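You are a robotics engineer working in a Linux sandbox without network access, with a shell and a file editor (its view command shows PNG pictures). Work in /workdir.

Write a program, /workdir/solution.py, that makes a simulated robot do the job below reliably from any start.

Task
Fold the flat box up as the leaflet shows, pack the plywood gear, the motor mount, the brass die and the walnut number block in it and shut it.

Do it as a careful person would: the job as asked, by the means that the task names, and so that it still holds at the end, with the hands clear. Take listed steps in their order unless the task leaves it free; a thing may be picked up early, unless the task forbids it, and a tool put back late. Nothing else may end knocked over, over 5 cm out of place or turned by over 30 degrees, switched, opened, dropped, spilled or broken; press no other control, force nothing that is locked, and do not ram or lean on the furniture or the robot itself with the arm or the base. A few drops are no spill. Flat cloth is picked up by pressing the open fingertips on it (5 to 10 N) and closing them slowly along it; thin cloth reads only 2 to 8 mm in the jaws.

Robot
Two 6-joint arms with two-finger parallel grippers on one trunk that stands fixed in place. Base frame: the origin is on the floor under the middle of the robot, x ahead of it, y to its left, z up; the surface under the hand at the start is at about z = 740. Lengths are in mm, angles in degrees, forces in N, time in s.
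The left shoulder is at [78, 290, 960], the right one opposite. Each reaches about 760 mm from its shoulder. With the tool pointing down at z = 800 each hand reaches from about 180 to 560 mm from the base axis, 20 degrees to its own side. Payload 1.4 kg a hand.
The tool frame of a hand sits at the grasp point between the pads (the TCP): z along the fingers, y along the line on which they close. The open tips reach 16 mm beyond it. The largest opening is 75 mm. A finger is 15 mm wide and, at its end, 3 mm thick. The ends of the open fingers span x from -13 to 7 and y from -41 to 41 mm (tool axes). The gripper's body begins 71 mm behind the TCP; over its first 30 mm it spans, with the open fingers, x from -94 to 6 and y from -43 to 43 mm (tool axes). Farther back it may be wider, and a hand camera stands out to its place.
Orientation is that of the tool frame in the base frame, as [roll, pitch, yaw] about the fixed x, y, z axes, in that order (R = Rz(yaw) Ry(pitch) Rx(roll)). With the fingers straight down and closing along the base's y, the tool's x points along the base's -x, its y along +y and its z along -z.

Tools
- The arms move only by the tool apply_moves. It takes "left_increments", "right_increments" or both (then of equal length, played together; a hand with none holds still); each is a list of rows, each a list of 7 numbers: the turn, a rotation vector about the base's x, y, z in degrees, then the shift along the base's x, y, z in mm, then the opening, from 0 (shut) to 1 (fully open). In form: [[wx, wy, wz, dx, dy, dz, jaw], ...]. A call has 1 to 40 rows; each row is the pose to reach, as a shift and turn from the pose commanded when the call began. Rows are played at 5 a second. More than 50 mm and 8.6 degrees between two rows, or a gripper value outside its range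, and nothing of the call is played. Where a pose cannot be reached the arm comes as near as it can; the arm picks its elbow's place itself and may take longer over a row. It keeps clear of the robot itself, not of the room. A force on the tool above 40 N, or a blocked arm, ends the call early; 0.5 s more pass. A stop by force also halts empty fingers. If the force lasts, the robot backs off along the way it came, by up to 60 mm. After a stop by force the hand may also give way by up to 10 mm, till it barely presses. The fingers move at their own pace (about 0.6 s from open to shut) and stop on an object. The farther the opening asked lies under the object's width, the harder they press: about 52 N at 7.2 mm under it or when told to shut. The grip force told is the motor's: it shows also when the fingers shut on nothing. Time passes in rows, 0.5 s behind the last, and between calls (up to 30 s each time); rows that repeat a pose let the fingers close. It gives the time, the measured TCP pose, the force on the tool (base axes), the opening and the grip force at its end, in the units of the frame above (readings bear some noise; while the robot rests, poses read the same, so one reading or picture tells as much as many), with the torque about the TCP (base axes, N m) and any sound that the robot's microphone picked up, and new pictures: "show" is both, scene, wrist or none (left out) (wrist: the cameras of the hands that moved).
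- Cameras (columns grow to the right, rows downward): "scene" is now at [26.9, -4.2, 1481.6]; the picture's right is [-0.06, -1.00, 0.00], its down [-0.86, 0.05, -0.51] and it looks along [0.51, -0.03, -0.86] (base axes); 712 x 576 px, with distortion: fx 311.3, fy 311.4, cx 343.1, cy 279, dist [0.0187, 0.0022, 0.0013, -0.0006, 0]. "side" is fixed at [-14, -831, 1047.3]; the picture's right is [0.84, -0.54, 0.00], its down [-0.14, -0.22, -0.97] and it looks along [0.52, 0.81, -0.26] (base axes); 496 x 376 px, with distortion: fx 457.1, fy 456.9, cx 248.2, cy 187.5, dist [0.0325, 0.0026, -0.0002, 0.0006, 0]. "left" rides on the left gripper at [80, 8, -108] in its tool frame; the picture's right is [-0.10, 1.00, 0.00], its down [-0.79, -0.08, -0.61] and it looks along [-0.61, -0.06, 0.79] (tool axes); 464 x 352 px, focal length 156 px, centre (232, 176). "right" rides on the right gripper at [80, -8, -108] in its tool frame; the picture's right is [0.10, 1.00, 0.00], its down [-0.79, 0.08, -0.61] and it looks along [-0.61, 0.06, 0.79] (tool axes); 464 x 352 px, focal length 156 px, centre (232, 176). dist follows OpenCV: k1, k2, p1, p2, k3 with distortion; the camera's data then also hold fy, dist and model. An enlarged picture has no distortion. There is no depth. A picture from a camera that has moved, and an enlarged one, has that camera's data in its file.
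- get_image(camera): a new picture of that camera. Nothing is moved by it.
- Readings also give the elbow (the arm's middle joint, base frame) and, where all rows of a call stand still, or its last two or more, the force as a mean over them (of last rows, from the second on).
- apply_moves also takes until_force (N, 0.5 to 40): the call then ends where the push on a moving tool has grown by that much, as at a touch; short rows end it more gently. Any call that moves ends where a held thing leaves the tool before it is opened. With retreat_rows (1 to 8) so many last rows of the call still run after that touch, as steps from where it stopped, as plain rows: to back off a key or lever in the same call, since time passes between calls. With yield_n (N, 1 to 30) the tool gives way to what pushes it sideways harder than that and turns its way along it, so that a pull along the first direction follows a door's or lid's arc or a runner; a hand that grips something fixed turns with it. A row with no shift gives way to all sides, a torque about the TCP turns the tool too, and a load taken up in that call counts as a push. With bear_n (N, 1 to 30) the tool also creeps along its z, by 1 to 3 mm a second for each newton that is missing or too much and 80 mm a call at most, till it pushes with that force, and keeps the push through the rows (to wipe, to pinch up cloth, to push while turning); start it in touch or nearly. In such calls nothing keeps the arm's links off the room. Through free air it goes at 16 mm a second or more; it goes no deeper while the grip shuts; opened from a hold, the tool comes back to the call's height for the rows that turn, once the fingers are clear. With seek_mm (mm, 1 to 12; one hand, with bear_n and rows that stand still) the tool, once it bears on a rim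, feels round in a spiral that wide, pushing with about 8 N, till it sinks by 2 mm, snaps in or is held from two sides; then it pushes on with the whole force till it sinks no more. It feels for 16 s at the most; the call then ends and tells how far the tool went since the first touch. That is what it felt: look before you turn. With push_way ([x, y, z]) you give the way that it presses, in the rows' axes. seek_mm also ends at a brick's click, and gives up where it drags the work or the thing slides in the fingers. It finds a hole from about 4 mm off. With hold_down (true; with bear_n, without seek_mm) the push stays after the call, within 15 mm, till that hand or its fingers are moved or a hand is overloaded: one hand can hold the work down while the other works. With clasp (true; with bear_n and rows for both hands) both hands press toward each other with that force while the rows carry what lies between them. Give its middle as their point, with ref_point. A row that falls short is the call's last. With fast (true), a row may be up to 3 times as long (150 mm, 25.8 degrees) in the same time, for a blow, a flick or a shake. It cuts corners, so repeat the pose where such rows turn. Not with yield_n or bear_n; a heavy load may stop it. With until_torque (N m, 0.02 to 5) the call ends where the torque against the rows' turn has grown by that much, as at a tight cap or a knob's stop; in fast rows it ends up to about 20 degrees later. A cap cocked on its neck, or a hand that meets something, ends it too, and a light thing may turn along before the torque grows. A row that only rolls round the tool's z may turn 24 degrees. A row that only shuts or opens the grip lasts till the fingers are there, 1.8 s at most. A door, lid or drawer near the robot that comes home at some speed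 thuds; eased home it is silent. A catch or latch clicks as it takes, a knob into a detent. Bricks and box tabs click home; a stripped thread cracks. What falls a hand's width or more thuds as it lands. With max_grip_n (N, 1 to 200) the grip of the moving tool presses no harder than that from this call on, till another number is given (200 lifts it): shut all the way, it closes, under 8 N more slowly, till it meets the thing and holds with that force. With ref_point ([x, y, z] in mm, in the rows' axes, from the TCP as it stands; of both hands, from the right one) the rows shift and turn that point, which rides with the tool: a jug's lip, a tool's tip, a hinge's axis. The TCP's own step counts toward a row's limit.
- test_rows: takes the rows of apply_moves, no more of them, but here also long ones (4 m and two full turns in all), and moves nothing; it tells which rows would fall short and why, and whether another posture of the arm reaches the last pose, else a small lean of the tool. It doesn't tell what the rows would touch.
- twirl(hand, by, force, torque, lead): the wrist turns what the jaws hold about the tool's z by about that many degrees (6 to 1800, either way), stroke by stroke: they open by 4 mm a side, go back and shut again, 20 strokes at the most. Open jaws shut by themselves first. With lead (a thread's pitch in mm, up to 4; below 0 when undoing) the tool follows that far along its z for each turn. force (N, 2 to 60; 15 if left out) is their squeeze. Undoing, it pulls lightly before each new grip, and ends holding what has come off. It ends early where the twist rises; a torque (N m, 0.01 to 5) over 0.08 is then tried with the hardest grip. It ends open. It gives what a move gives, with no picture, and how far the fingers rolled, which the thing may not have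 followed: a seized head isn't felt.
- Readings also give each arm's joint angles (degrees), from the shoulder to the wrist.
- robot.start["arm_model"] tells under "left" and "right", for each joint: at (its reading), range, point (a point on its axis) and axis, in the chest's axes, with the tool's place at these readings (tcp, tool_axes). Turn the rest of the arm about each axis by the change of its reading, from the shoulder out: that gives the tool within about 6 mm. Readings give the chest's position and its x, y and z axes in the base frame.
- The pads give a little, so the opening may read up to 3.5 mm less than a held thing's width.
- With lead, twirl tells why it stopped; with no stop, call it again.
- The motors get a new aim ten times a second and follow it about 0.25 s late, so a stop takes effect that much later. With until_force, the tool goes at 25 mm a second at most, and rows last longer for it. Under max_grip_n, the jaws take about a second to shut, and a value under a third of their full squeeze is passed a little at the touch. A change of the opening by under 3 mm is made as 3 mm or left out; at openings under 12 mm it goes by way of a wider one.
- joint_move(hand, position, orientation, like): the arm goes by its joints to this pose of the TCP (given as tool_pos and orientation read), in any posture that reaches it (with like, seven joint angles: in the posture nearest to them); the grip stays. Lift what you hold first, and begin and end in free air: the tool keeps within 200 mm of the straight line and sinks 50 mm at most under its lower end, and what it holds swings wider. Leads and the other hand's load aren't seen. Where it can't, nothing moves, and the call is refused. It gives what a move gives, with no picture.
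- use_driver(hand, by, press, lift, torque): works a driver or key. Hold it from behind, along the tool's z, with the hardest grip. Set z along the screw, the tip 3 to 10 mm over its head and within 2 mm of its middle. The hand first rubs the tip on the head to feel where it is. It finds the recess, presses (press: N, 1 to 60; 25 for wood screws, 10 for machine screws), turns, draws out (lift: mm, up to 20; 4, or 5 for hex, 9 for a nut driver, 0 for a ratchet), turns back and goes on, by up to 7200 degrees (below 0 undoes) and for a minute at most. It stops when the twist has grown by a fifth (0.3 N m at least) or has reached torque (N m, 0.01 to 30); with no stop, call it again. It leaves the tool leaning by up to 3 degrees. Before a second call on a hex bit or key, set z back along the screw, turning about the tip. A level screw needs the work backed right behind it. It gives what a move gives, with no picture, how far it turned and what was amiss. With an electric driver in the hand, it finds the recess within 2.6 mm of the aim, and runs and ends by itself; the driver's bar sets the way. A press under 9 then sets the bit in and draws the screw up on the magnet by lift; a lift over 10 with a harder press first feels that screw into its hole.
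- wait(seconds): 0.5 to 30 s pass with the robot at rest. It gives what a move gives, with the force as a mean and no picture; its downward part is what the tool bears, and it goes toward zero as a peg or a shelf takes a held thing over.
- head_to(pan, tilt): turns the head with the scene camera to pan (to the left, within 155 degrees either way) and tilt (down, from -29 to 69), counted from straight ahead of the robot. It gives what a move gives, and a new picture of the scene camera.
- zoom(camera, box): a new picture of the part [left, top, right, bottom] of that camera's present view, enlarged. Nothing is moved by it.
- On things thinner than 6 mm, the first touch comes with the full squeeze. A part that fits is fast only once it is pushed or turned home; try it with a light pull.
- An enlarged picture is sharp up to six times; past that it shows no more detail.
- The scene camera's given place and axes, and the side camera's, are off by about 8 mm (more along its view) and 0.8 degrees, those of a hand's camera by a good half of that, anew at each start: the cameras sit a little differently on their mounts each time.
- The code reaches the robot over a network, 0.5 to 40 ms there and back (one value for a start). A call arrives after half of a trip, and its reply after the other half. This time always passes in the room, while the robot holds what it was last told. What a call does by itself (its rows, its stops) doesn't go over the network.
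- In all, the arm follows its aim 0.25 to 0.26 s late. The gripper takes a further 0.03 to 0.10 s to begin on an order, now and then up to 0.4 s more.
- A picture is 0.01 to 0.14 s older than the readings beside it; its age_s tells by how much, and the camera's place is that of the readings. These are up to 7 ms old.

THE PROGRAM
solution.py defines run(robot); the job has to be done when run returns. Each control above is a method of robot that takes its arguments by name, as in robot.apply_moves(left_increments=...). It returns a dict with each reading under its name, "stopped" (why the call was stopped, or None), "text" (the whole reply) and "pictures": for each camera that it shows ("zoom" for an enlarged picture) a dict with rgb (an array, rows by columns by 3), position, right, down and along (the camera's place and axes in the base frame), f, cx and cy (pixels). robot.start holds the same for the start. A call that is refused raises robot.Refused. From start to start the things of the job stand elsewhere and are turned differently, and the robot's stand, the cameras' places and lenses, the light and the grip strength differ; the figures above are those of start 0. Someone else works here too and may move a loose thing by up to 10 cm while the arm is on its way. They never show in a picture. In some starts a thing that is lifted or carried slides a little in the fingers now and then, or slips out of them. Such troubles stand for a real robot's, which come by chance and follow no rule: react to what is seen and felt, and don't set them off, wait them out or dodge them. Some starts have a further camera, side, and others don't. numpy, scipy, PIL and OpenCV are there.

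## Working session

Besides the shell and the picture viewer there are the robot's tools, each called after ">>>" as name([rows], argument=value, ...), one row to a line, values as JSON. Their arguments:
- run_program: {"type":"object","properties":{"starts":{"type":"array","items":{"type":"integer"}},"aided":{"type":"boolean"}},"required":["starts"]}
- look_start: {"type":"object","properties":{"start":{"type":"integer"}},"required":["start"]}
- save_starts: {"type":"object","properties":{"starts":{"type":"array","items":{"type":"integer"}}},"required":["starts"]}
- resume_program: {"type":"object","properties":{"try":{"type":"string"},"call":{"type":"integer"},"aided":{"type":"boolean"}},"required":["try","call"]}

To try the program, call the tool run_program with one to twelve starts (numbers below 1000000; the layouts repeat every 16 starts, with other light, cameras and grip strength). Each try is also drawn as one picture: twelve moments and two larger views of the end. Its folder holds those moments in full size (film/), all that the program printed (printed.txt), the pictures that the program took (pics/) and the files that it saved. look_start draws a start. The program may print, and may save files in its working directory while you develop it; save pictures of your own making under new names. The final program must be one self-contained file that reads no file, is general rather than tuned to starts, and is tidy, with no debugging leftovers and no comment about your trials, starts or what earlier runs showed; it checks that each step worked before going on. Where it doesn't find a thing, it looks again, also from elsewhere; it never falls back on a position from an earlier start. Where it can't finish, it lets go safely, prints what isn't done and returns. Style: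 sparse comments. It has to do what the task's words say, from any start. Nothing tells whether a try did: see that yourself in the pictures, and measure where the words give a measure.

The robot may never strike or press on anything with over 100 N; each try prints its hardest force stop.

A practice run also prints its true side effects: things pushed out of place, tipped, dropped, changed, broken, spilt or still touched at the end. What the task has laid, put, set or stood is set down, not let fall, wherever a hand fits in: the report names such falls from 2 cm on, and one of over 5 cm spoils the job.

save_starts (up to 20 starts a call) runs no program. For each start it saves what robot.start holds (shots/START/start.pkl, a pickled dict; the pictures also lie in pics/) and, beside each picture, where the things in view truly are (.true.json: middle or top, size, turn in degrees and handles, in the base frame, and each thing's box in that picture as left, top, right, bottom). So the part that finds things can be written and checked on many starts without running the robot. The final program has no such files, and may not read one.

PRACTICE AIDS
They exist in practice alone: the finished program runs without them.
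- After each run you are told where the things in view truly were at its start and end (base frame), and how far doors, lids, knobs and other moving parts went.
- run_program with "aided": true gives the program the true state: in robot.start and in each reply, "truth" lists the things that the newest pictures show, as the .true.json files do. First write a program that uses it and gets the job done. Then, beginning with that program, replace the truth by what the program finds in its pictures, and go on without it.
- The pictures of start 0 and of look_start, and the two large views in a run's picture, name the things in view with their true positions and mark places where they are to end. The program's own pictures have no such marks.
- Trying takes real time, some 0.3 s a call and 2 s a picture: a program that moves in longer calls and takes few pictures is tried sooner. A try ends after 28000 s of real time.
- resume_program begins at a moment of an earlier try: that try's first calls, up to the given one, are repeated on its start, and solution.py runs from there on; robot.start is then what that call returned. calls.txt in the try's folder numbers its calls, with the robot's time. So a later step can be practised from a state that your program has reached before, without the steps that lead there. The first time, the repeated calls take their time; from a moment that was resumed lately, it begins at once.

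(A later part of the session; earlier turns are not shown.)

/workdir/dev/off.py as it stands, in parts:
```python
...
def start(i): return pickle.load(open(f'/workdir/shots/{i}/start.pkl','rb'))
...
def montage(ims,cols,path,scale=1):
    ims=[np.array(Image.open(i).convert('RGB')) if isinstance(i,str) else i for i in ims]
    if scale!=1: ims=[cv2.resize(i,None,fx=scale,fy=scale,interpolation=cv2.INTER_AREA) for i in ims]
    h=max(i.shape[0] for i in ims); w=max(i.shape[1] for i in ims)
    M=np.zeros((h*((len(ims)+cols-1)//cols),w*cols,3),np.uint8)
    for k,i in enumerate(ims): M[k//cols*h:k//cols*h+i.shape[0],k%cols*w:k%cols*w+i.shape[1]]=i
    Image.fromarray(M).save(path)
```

View /tmp/a.png

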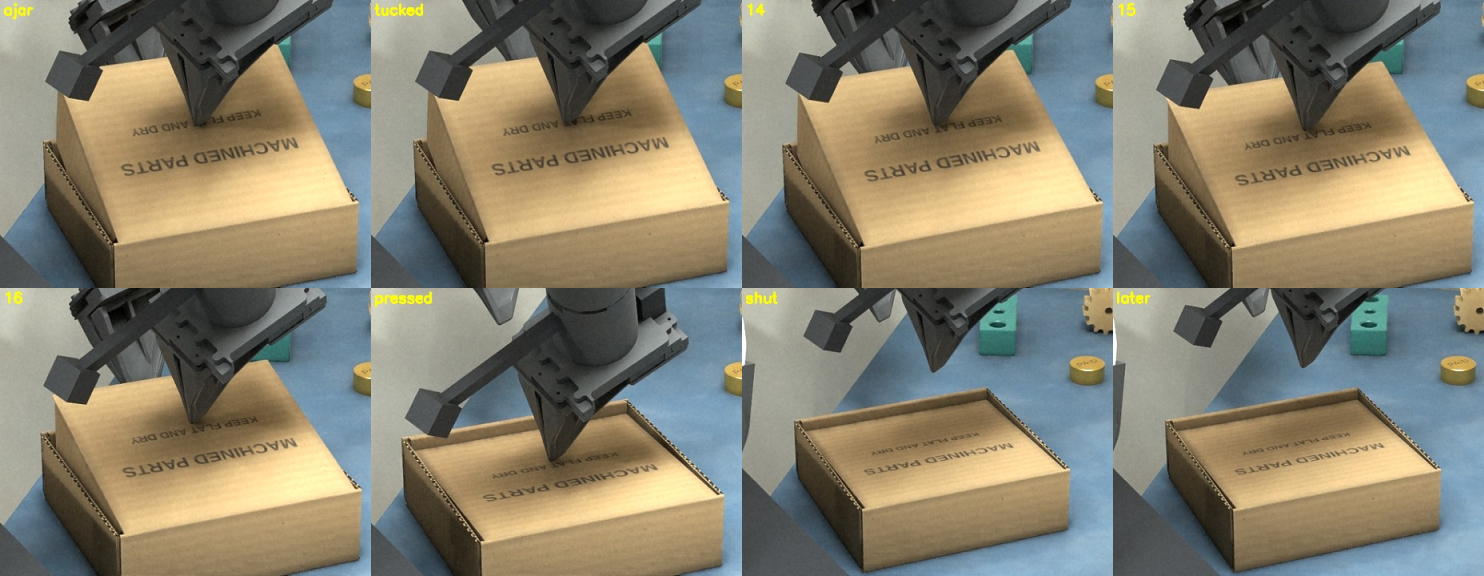

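```bash
cd /workdir/dev; cp -r /workdir/dev /workdir/dev_bak_058; cat vision.py belief.py e3.py lib.py off.py
```

```text
CARD_TINT, TABLE_TINT = 0.47, -0.31


def log_tint(rgb):
    return np.log((rgb[..., 0] + 3) / (rgb[..., 2] + 3))


def white_point(picture, grey_pixels):
    """The camera's colour cast, from the robot's grey and the peaks of card and table."""
    rgb = cv2.blur(picture['rgb'].astype(np.float32), (5, 5))
    tint = log_tint(rgb)[rgb.mean(2) > 45]
    grey = np.median(log_tint(rgb[grey_pixels])) - 0.02
    tries = grey + np.linspace(-0.13, 0.13, 27)
    near = lambda value: np.exp(-0.5 * ((tint[::7] - value) / 0.04) ** 2).sum() + 20
    return tries[np.argmax([near(w + CARD_TINT) * near(w + TABLE_TINT) for w in tries])]


class View:
    def __init__(self, picture, white=0.0):
        self.rgb = picture['rgb'].astype(np.float32)
        axes = np.array([picture['right'], picture['down'], picture['along']], float).T
        self.told = pose(Rotation.from_matrix(axes).as_matrix(), picture['position'])
        self.T = self.told
        self.f = vec(picture['f'], picture.get('fy', picture['f']))
        self.c = vec(picture['cx'], picture['cy']) - 0.5
        self.dist = picture.get('dist')
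        self.size = self.rgb.shape[1::-1]
        soft = cv2.GaussianBlur(self.rgb, (0, 0), 0.7)
        soft[..., 0] *= np.exp(-white / 2)
        soft[..., 2] *= np.exp(white / 2)
        self.soft = soft
        self.tint = log_tint(soft)
        self.green = np.log((soft[..., 1] + 3) ** 2 / (soft[..., 0] + 3) / (soft[..., 2] + 3)) / 2
        self.light = soft.mean(2)
        self.warm = soft[..., 0] - soft[..., 2]

    def pixels(self, local):
        xy = local[..., :2] / np.maximum(local[..., 2:], 1.0)
        if self.dist is not None:
            k1, k2, p1, p2 = self.dist[:4]
            x, y = xy[..., 0], xy[..., 1]
            r2 = np.minimum(x * x + y * y, 4.0)
            gain = 1 + k1 * r2 + k2 * r2 * r2
            xy = np.stack([x * gain + 2 * p1 * x * y + p2 * (r2 + 2 * x * x),
                           y * gain + p1 * (r2 + 2 * y * y) + 2 * p2 * x * y], -1)
        return xy * self.f + self.c

    def project(self, points, T=None):
        return self.pixels(apply(inv(self.T if T is None else T), points))

    def inside(self, px, margin=2):
        return ((px >= margin) & (px <= np.array(self.size) - 1 - margin)).all(-1)

    def sample(self, image, px):
        px = np.atleast_3d(px.astype(np.float32)) if px.ndim == 3 else px.astype(np.float32)[None]
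        return cv2.remap(image, px[..., 0], px[..., 1], cv2.INTER_LINEAR)

    def fill(self, mask, corners, value, scale=1):
        local, kept = apply(inv(self.T), corners), []
        for a, b in zip(local, np.roll(local, -1, 0)):
            if a[2] > 15:
                kept.append(a)
            if (a[2] > 15) != (b[2] > 15):
                kept.append(a + (b - a) * (15 - a[2]) / (b[2] - a[2]))
        if len(kept) > 2:
            px = (self.pixels(np.array(kept)) + 0.5) * scale - 0.5
            cv2.fillPoly(mask, [np.int32(np.round(px * 16))], value, shift=4)

    def silhouette(self, poses, scale=3):
        mask = np.zeros((self.size[1] * scale, self.size[0] * scale), np.uint8)
        for name, T in poses.items():
            for z in (-CARD / 2, 0, CARD / 2):
                self.fill(mask, apply(T, outline(name, z)), 1, scale)
        return mask


def match_rims(view, poses, reach, names=None):
    """Pairs points on the box's outline with the nearest card-to-table edge across it."""
    mask = view.silhouette(poses)
    covered = lambda px: view.sample(mask, (px + 0.5) * 3 - 0.5)[0] > 0
    steps = np.arange(-reach - 3, reach + 3.01, 0.5)
    found = {}
    for name, (points, along) in RIMS.items():
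        if names and name not in names:
            continue
        T = inv(view.T) @ poses[name]
        px = view.pixels(apply(T, points))
        tangent = view.pixels(apply(T, points + along)) - px
        normal = tangent[:, ::-1] * (1, -1) / (np.linalg.norm(tangent, axis=1)[:, None] + 1e-9)
        rise = ((view.pixels(apply(T, points + UP * CARD / 2)) - px) * normal).sum(1)
        gap = (np.abs(rise) + 1.0)[:, None]
        ahead, behind = covered(px + normal * gap), covered(px - normal * gap)
        sign = np.where(ahead, -1.0, 1.0)
        rim = points + UP * CARD / 2 * np.sign(rise * sign)[:, None]
        normal = normal * sign[:, None]
        px = view.pixels(apply(T, rim))
        keep = (ahead != behind) & view.inside(px, 4) & (apply(T, rim)[:, 2] > 40)
        keep &= ~covered(px + normal * 3.5) & covered(px - normal * 3)
        if not keep.any():
            continue
        rim, px, normal = rim[keep], px[keep], normal[keep]
        line = px[:, None] + normal[:, None] * steps[:, None]
        warm, tint = view.sample(view.warm, line), view.sample(view.tint, line)
        drop = warm[:, 4:-8] - warm[:, 8:-4]
        valid = (tint[:, :-12] > CARD_TINT - 0.2) & (tint[:, 12:] < TABLE_TINT + 0.22)
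        valid &= view.inside(line[:, :-12], 0) & view.inside(line[:, 12:], 0)
        score = drop * valid / (1 + (steps[6:-6] / reach) ** 2)
        best = score.argmax(1)
        rows = np.flatnonzero(score.max(1) > 4)
        if not len(rows):
            continue
        window = best[rows, None] + np.arange(1, 12)
        fall = np.maximum(warm[rows[:, None], window - 1] - warm[rows[:, None], window + 1], 0) ** 2
        shift = (fall * steps[window]).sum(1) / (fall.sum(1) + 1e-9)
        found[name] = rim[rows], normal[rows], px[rows] + normal[rows] * shift[:, None]
    return found


def rim_errors(view, T, poses, found):
    back = inv(T)
    errors = [((view.pixels(apply(back @ poses[name], rim)) - seen) * normal).sum(1)
              for name, (rim, normal, seen) in found.items()]
    return np.concatenate(errors) if errors else np.zeros(0)


def robust_step(errors, x, spread, scale, rounds=3):
    """Gauss-Newton with Cauchy weights and a normal prior round zero."""
    weigh = 0.3 / scale ** 2
    for _ in range(rounds):
        e = errors(x)
        J = np.array([(errors(x + d) - e) / d.sum() for d in np.diag(np.full(len(x), 0.01))]).T
        step = np.zeros(len(x))
        for _ in range(4):
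            w = weigh / (1 + ((e + J @ step) / scale) ** 2) ** 2
            H = J.T @ (J * w[:, None]) + np.diag(spread ** -2.0)
            step = -np.linalg.solve(H, J.T @ (w * e) + x / spread ** 2)
        x = x + step
    return x, H


def fit_rims(views, state, spread, reaches=(14, 8, 4, 3), names=None):
    """Fits state(x) -> (panel poses, camera poses) to the pictures. Gives x, its information and the count of good points."""
    x = np.zeros(len(spread))

    def errors(x):
        poses, cameras = state(x)
        return np.concatenate([rim_errors(v, T, poses, f) for v, T, f in zip(views, cameras, found)])

    for reach in reaches:
        poses, cameras = state(x)
        for view, T in zip(views, cameras):
            view.T = T
        found = [match_rims(view, poses, reach, names) for view in views]
        x, H = robust_step(errors, x, np.asarray(spread, float), max(reach / 2.5, 0.8), 2)
    for view, T, f in zip(views, state(x)[1], found):
        view.T, view.found = T, f
    return x, H, int((np.abs(errors(x)) < 1).sum())


def nudge(x):
    return pose(rot(x[3:6]), x[:3])


def find_blank(view):
    """The flat blank's place and heading in a wide view, and how well it fits."""
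    cell = 5.0
    xs, ys = np.arange(-350, 1150, cell), np.arange(-950, 950, cell)
    px = view.project(np.stack(np.meshgrid(xs, ys, [TABLE_Z + CARD], indexing='ij'), -1)[:, :, 0])
    tint, green = view.sample(view.tint, px), view.sample(view.green, px)
    card = (np.abs(tint - CARD_TINT - 0.03) < 0.17) & (green > -0.02)
    votes = (card * 1.0 - (tint < TABLE_TINT + 0.14)) * view.inside(px) - 0.15 * ~card
    best = (-np.inf,)
    for heading in range(-180, 180, 3):
        shape = np.zeros((161, 161), np.uint8)
        for name in PANELS:
            corners = outline(name) @ rz(heading).T / cell + 80
            cv2.fillPoly(shape, [np.int32(corners[:, 1::-1] * 16)], 1, shift=4)
        template = 2.0 * shape - cv2.dilate(shape, np.ones((11, 11), np.uint8))
        score = cv2.matchTemplate(votes.astype(np.float32), template.astype(np.float32), cv2.TM_CCORR)
        i, j = np.unravel_index(score.argmax(), score.shape)
        best = max(best, (score[i, j] / shape.sum(), xs[i + 80], ys[j + 80], heading))
    return vec(*best[1:]), best[0]


def grey_pixels(name, picture):
    if name != 'scene':
        return np.s_[-32:-2, 200:270]
    view = View(picture)
    px = view.project(np.stack(np.meshgrid(np.linspace(-40, 140, 12), np.linspace(-400, 400, 40), [850.0]), -1).reshape(-1, 3))
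    px = px[view.inside(px)].astype(int)
    return px[:, 1], px[:, 0]


CREASES = [name for name in PANELS if name != 'base']
OTHER = {'left': 'right', 'right': 'left'}
CAMERA_IN_TOOL = {'left': pose(rz(95.6) @ rx(-37.8), (80, 8, -108)),
                  'right': pose(rz(84.4) @ rx(-37.8), (80, -8, -108))}
# Joint zeros, camera mount, sag per N m, arm mount, play in the gears.
ARM_SPREAD = np.r_[[2.0] * 6, [3.0] * 3, [0.4] * 3, 0.1, 0.15, 0.6, 1.0, [3.0] * 3, [0.5] * 3, [0.12] * 6]
ARM_MEAN = np.r_[np.zeros(12), 0.08, 0.08, 0.7, 1.0, np.zeros(6), [0.08] * 6]


def joint_loads(side, q):
    """Gravity's torque on each joint, roughly, less that of an ordinary posture."""
    shoulder, elbow, pitch, wrist, T = chain(side, q)
    Z = rz(SIGN[side] * q[0])
    across, bend = Z[:, 1], SIGN[side] * (Z @ ry(q[1] + q[2] + q[3]))[:, 0]
    masses = vec(1.2, 1.0, 0.45, 0.4, 0.65) * 0.00981
    centres = np.array([(shoulder + elbow) / 2, (elbow + pitch) / 2, (pitch + wrist) / 2, wrist,
                        wrist + 56 * T[:3, 2]])

    def torque(point, axis, first):
        arm = masses[first:] @ (centres[first:] - point)
        return arm[0] * axis[1] - arm[1] * axis[0]

    return vec(0, torque(shoulder, across, 0) - 8, torque(elbow, across, 1) - 5, torque(pitch, across, 2),
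               torque(wrist, bend, 4), 0)


def true_tool(side, errors, q, lag=np.zeros(6)):
    sag = np.r_[0, errors[12:16], 0] * joint_loads(side, q)
    q = q + errors[:6] + sag + errors[22:28] * np.tanh(3 * lag)
    root = pose(p=arm_root(side))
    return root @ nudge(errors[16:22]) @ inv(root) @ fk(side, q)


class Belief:
    """One Gaussian over the errors of arms and cameras, the box's place and its creases."""
    parts = {'left': slice(0, 28), 'right': slice(28, 56), 'scene': slice(56, 62), 'box': slice(62, 65),
             'creases': slice(65, 65 + len(CREASES))}

    def __init__(self, box):
        self.x = np.r_[ARM_MEAN, ARM_MEAN, np.zeros(6), box, np.zeros(len(CREASES))]
        self.P = np.diag(np.r_[ARM_SPREAD, ARM_SPREAD, 5, 5, 9, 0.7, 0.7, 0.7, 30, 30, 5,
                               np.full(len(CREASES), 0.02)] ** 2)

    def __getitem__(self, name):
        if name in CREASES:
            return self.x[65 + CREASES.index(name)]
        return self.x[self.parts[name]]

    def box(self):
        return box_pose(*self['box'])

    def angles(self):
        return dict(zip(CREASES, self['creases']))

    def panels(self):
        return panel_poses(self.box(), self.angles())

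    def spread(self, name):
        i = 65 + CREASES.index(name)
        return np.sqrt(self.P[i, i])

    def expect(self, name, angle, spread):
        i = 65 + CREASES.index(name)
        self.x[i] = angle
        self.P[i, :] = self.P[:, i] = 0
        self.P[i, i] = spread ** 2

    def loosen(self, shift, turn):
        self.P[62:65, 62:65] += np.diag(vec(shift, shift, turn) ** 2)

    def camera(self, view, errors):
        if view.name == 'scene':
            return view.told @ nudge(errors)
        return true_tool(view.name, errors, view.q, view.lag) @ CAMERA_IN_TOOL[view.name] @ nudge(errors[6:12])

    def observe(self, view, reaches=(10, 6, 4, 3)):
        """Updates the belief with the box's outline in a picture. Gives the count of points that fit."""
        own = np.arange(len(self.x))[self.parts[view.name]]
        loose = [i for i in range(62, len(self.x)) if self.P[i, i] > 0.05 ** 2]
        n = len(self.x)
        jitter = vec(0.5, 0.5, 0.4, 0.1, 0.1, 0.1) * (0.3 if view.name == 'scene' else 1)
        prior = np.zeros((n + 6, n + 6))
        prior[:n, :n], prior[n:, n:] = np.linalg.inv(self.P), np.diag(jitter ** -2)
        x0 = np.r_[self.x, np.zeros(6)]
        x = x0.copy()
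        poses_at = lambda x: panel_poses(box_pose(*x[62:65]), dict(zip(CREASES, x[65:n])))
        for reach in reaches:
            mount = self.camera(view, x[own])
            view.T, poses = mount @ nudge(x[n:]), poses_at(x)
            found = match_rims(view, poses, reach)
            e = rim_errors(view, view.T, poses, found)
            J = np.zeros((len(e), n + 6))
            for k, d in enumerate(np.eye(6) * 0.01):
                J[:, n + k] = (rim_errors(view, view.T @ nudge(d), poses, found) - e) / 0.01
            for i, d in zip(own, np.eye(len(own)) * 0.01):
                D = inv(mount) @ self.camera(view, x[own] + d)
                J[:, i] = J[:, n:] @ np.r_[D[:3, 3], np.degrees([D[2, 1], D[0, 2], D[1, 0]])] / 0.01
            for i in loose:
                J[:, i] = (rim_errors(view, view.T, poses_at(x + np.eye(n + 6)[i] * 0.01), found) - e) / 0.01
            step = np.zeros(n + 6)
            for scale in np.geomspace(reach, max(reach / 3.5, 0.8), 6):
                w = 0.4 / max(reach / 3.5, 0.8) ** 2 / (1 + ((e + J @ step) / scale) ** 2) ** 2
                H = J.T @ (J * w[:, None]) + prior
                step = -np.linalg.solve(H, J.T @ (w * e) + prior @ (x - x0))
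            x += step
        view.T, view.found = self.camera(view, x[own]) @ nudge(x[n:]), found
        view.surprise = (x - x0) @ prior @ (x - x0)
        self.x, self.P = x[:n], np.linalg.inv(H)[:n, :n]
        return int((np.abs(e + J @ step) < 1).sum())
DOWN=ry(180)
def tip_pose(R,p): return pose(R,np.asarray(p,float)-R@vec(0,0,16))
def run(robot):
    robot=Spy(robot); rig=Rig(robot); bel=rig.belief
    v=rig.view('scene',robot.start['pictures']['scene'])
    bel.x[62:65]=find_blank(v)[0]
    log(bel.observe(v),bel['box'])
    for side in SIGN: log(bel.observe(rig.view(side,robot.start['pictures'][side]),(24,14,8,4,3)),bel['box'])
    rng=np.random.default_rng(2)
    park={'left':pose(DOWN,[300,330,950]),'right':pose(rz(-40)@DOWN,[270,-390,960])}
    for side in ('right','left'):
        rig.play({OTHER[side]:rig.joint_line(OTHER[side],park[OTHER[side]])},free=True)
        if side=='left': log('scene',bel.observe(rig.picture('scene')))
        P=[]; B=bel.box()
        while len(P)<10:
            p=apply(B,[rng.uniform(-20,160),rng.uniform(-60,130),rng.uniform(60,150)])
            if p[0]<290: continue
            az=np.degrees(np.arctan2(*(p-arm_root(side))[1::-1]))
            R=rz(az)@ry(rng.uniform(-35,15))@rx(rng.uniform(-25,25))@rz(rng.uniform(-90,90))@DOWN
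            T=pose(R,p); q,m=ik(side,T)
            if m<8 or q[2]<35: continue
            pts=apply(T,[[90,0,-118],[-95,0,-50],[-44,0,-166]])
            if pts[:,0].min()<215 or apply(inv(B),pts)[:,1].min()<-110: continue
            if np.dot(unit(B[:3,3]-apply(T,[80,0,-108])),R@[-.61,0,.79])<0.75: continue
            P.append((q[5],T))
        P.sort(key=lambda a:a[0]); P=P[::2]+P[1::2][::-1]
        for _,T in P:
            rig.play({side:rig.joint_line(side,T)+[T]},free=True)
            a=rig.arms[side]; before=a.tool(); v=rig.picture(side); n=bel.observe(v,(16,8,4,3))
            log(side,'track',before[:3,3]-T[:3,3],'corr',a.tool()[:3,3]-before[:3,3],n,round(v.surprise),bel['box'])
    for side in SIGN: log(side,bel[side].round(2).tolist())
    save(rig,'calibrated')
import sys; sys.path.insert(0,'/workdir/dev')
from off import *
for _f in open('/workdir/dev/modules.txt').read().split():
    exec(compile(open(f'/workdir/dev/{_f}.py').read(),_f+'.py','exec'))
np.set_printoptions(precision=2,suppress=True,linewidth=200)
def overlay(view,poses,k=2,gain=1.4,found=True):
    im=cv2.resize(np.clip(view.rgb*gain,0,255).astype(np.uint8),None,fx=k,fy=k,interpolation=cv2.INTER_CUBIC)
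    for n,T in poses.items():
        c=outline(n,CARD/2)
        for a,b in zip(c,np.roll(c,-1,0)):
            X=apply(inv(view.T)@T,np.linspace(a,b,8)); X=X[X[:,2]>20]
            if len(X)>1: cv2.polylines(im,[np.int32(((view.pixels(X)+.5)*k-.5)*16)],False,(255,0,0),1,cv2.LINE_AA,4)
    if found:
      for n,(rim,nor,seen) in getattr(view,'found',{}).items():
        for s in seen: cv2.circle(im,tuple(np.int32(((s+.5)*k-.5)*16)),24,(0,255,0),-1,cv2.LINE_AA,4)
    return im
import json,pickle,glob
import numpy as np, cv2
from PIL import Image
def start(i): return pickle.load(open(f'/workdir/shots/{i}/start.pkl','rb'))
def truth(i):
    T={}
    for f in glob.glob(f'/workdir/shots/{i}/pics/*.true.json'):
        for t in json.load(open(f))['things']: T[t['name']]=t
    return T
def loadpic(path):
    p=json.load(open(path.replace('.png','.json')))
    p={k:(np.array(v) if isinstance(v,list) else v) for k,v in p.items()}
    p['rgb']=np.array(Image.open(path).convert('RGB'))
    return p
def proj(p,X):
    X=np.asarray(X,float)-p['position']
    z=X@p['along']; x=X@p['right']/z; y=X@p['down']/z
    if 'dist' in p:
        k1,k2,p1,p2,k3=p['dist']; r2=x*x+y*y; g=1+k1*r2+k2*r2**2+k3*r2**3
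        x,y=x*g+2*p1*x*y+p2*(r2+2*x*x), y*g+p1*(r2+2*y*y)+2*p2*x*y
    u=np.stack([p['f']*x+p['cx'],p.get('fy',p['f'])*y+p['cy']],-1)
    u[z<1]=-1e4
    return u
def rect(p,X):
    u=proj(p,X).astype(np.float32)
    return cv2.remap(p['rgb'],u[...,0],u[...,1],cv2.INTER_LINEAR)
def montage(ims,cols,path,scale=1):
    ims=[np.array(Image.open(i).convert('RGB')) if isinstance(i,str) else i for i in ims]
    if scale!=1: ims=[cv2.resize(i,None,fx=scale,fy=scale,interpolation=cv2.INTER_AREA) for i in ims]
    h=max(i.shape[0] for i in ims); w=max(i.shape[1] for i in ims)
    M=np.zeros((h*((len(ims)+cols-1)//cols),w*cols,3),np.uint8)
    for k,i in enumerate(ims): M[k//cols*h:k//cols*h+i.shape[0],k%cols*w:k%cols*w+i.shape[1]]=i
    Image.fromarray(M).save(path)
```

```bash
cd /workdir; ls; ls shots | head -30; ls shots/3 shots/3/pics; du -sh runs; ls runs/058_start14/pics | head; cat runs/058_start14/pics/$(ls runs/058_start14/pics | grep json | head -1) | head -c 900
```

```text
dev
dev_bak_058
pics
runs
shots
solution.py
start0
0
1
10
11
12
13
14
15
2
3
4
5
6
7
8
9
shots/3:
pics
start.pkl

shots/3/pics:
000_left.json
000_left.png
000_left.true.json
000_right.json
000_right.png
000_right.true.json
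000_scene.json
000_scene.png
000_scene.true.json
000_side.json
000_side.png
000_side.true.json
623M	runs
584_scene.json
584_scene.png
585_side.json
585_side.png
586_scene.json
586_scene.png
588_side.json
588_side.png
589_scene.json
589_scene.png
{"position": [260.4, 285.7, 1783.4], "right": [-0.8847, -0.4662, 0.0], "down": [-0.4147, 0.7868, -0.4571], "along": [0.2131, -0.4044, -0.8894], "f": 794.7, "cx": 343.1, "cy": 279.0, "fy": 795.0, "dist": [0.0187, 0.0022, 0.0013, -0.0006, 0], "model": "radial", "age_s": 0.082}
```

```bash
cd /workdir/dev; python3 -c "
from off import *
montage([f'/workdir/shots/{i}/pics/000_scene.png' for i in range(16)],4,'/tmp/a.png',0.62)
for i in range(16):
    s=start(i); p=s['pictures']['scene']; print(i,np.round(p['position']),np.round(p['along'],2),p['f'],list(s['pictures']),s.get('head pan, tilt'), np.round(s['left_tool_pos']),np.round(s['right_tool_pos']))
"
```

```text
0 [  27.   -4. 1482.] [ 0.51 -0.03 -0.86] 311.3 ['scene', 'right', 'left', 'side'] [-3.3, 59.1] [300. 149. 980.] [ 359. -163.  950.]
1 [ 651.   55. 2143.] [-0.26  0.04 -0.96] 794.7 ['scene', 'right', 'left', 'side'] None [ 289.  418. 1024.] [270.  21. 951.]
2 [ 407. -366. 1841.] [-0.    0.22 -0.98] 529.4 ['scene', 'right', 'left', 'side'] None [282. 432. 991.] [ 280. -181. 1015.]
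3 [ 605. -289. 2091.] [-0.24  0.1  -0.97] 794.7 ['scene', 'right', 'left', 'side'] None [266.  63. 988.] [ 281. -181. 1002.]
4 [ 176.   -7. 1776.] [ 0.21 -0.1  -0.97] 596.6 ['scene', 'right', 'left', 'side'] None [271.  37. 951.] [ 292. -265.  949.]
5 [ 369.  158. 1802.] [ 0.08 -0.15 -0.99] 677.5 ['scene', 'right', 'left', 'side'] None [293. 164. 988.] [ 295. -154.  987.]
6 [  25.   -2. 1479.] [ 0.49 -0.01 -0.87] 347.6 ['scene', 'right', 'left', 'side'] [-1.7, 61.0] [354. 179. 950.] [ 380. -184.  950.]
7 [ 628. -396. 1770.] [-0.26  0.22 -0.94] 663.3 ['scene', 'right', 'left', 'side'] None [272.  39. 952.] [ 286. -270. 1020.]
8 [ 526.  428. 1771.] [-0.16 -0.21 -0.96] 549.9 ['scene', 'right', 'left', 'side'] None [252. 345. 974.] [268.  36. 951.]
9 [ 381. -684. 2080.] [-0.04  0.34 -0.94] 730.7 ['scene', 'right', 'left', 'side'] None [272. -14. 973.] [ 312. -291.  982.]
10 [ 349.   17. 1786.] [ 0.1  -0.13 -0.99] 671.7 ['scene', 'right', 'left', 'side'] None [320.  94. 951.] [ 346. -266.  990.]
11 [ 449. -257. 1779.] [-0.02  0.18 -0.98] 554.9 ['scene', 'right', 'left', 'side'] None [301. 144. 990.] [ 312. -112.  949.]
12 [  20.  -12. 1476.] [ 0.44 -0.08 -0.89] 277.5 ['scene', 'right', 'left', 'side'] [-10.0, 63.3] [308. 132. 973.] [ 298. -149. 1010.]
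13 [  29.  -24. 1488.] [ 0.56 -0.18 -0.81] 300.7 ['scene', 'right', 'left', 'side'] [-17.5, 54.3] [320. 106. 950.] [ 334. -212.  970.]
14 [ 260.  286. 1783.] [ 0.21 -0.4  -0.89] 794.7 ['scene', 'right', 'left', 'side'] None [274. 444. 993.] [ 307. -130.  978.]
15 [  21.   -9. 1477.] [ 0.45 -0.06 -0.89] 359.0 ['scene', 'right', 'left', 'side'] [-7.3, 63.2] [282. 436. 946.] [ 320. -230.  985.]
```

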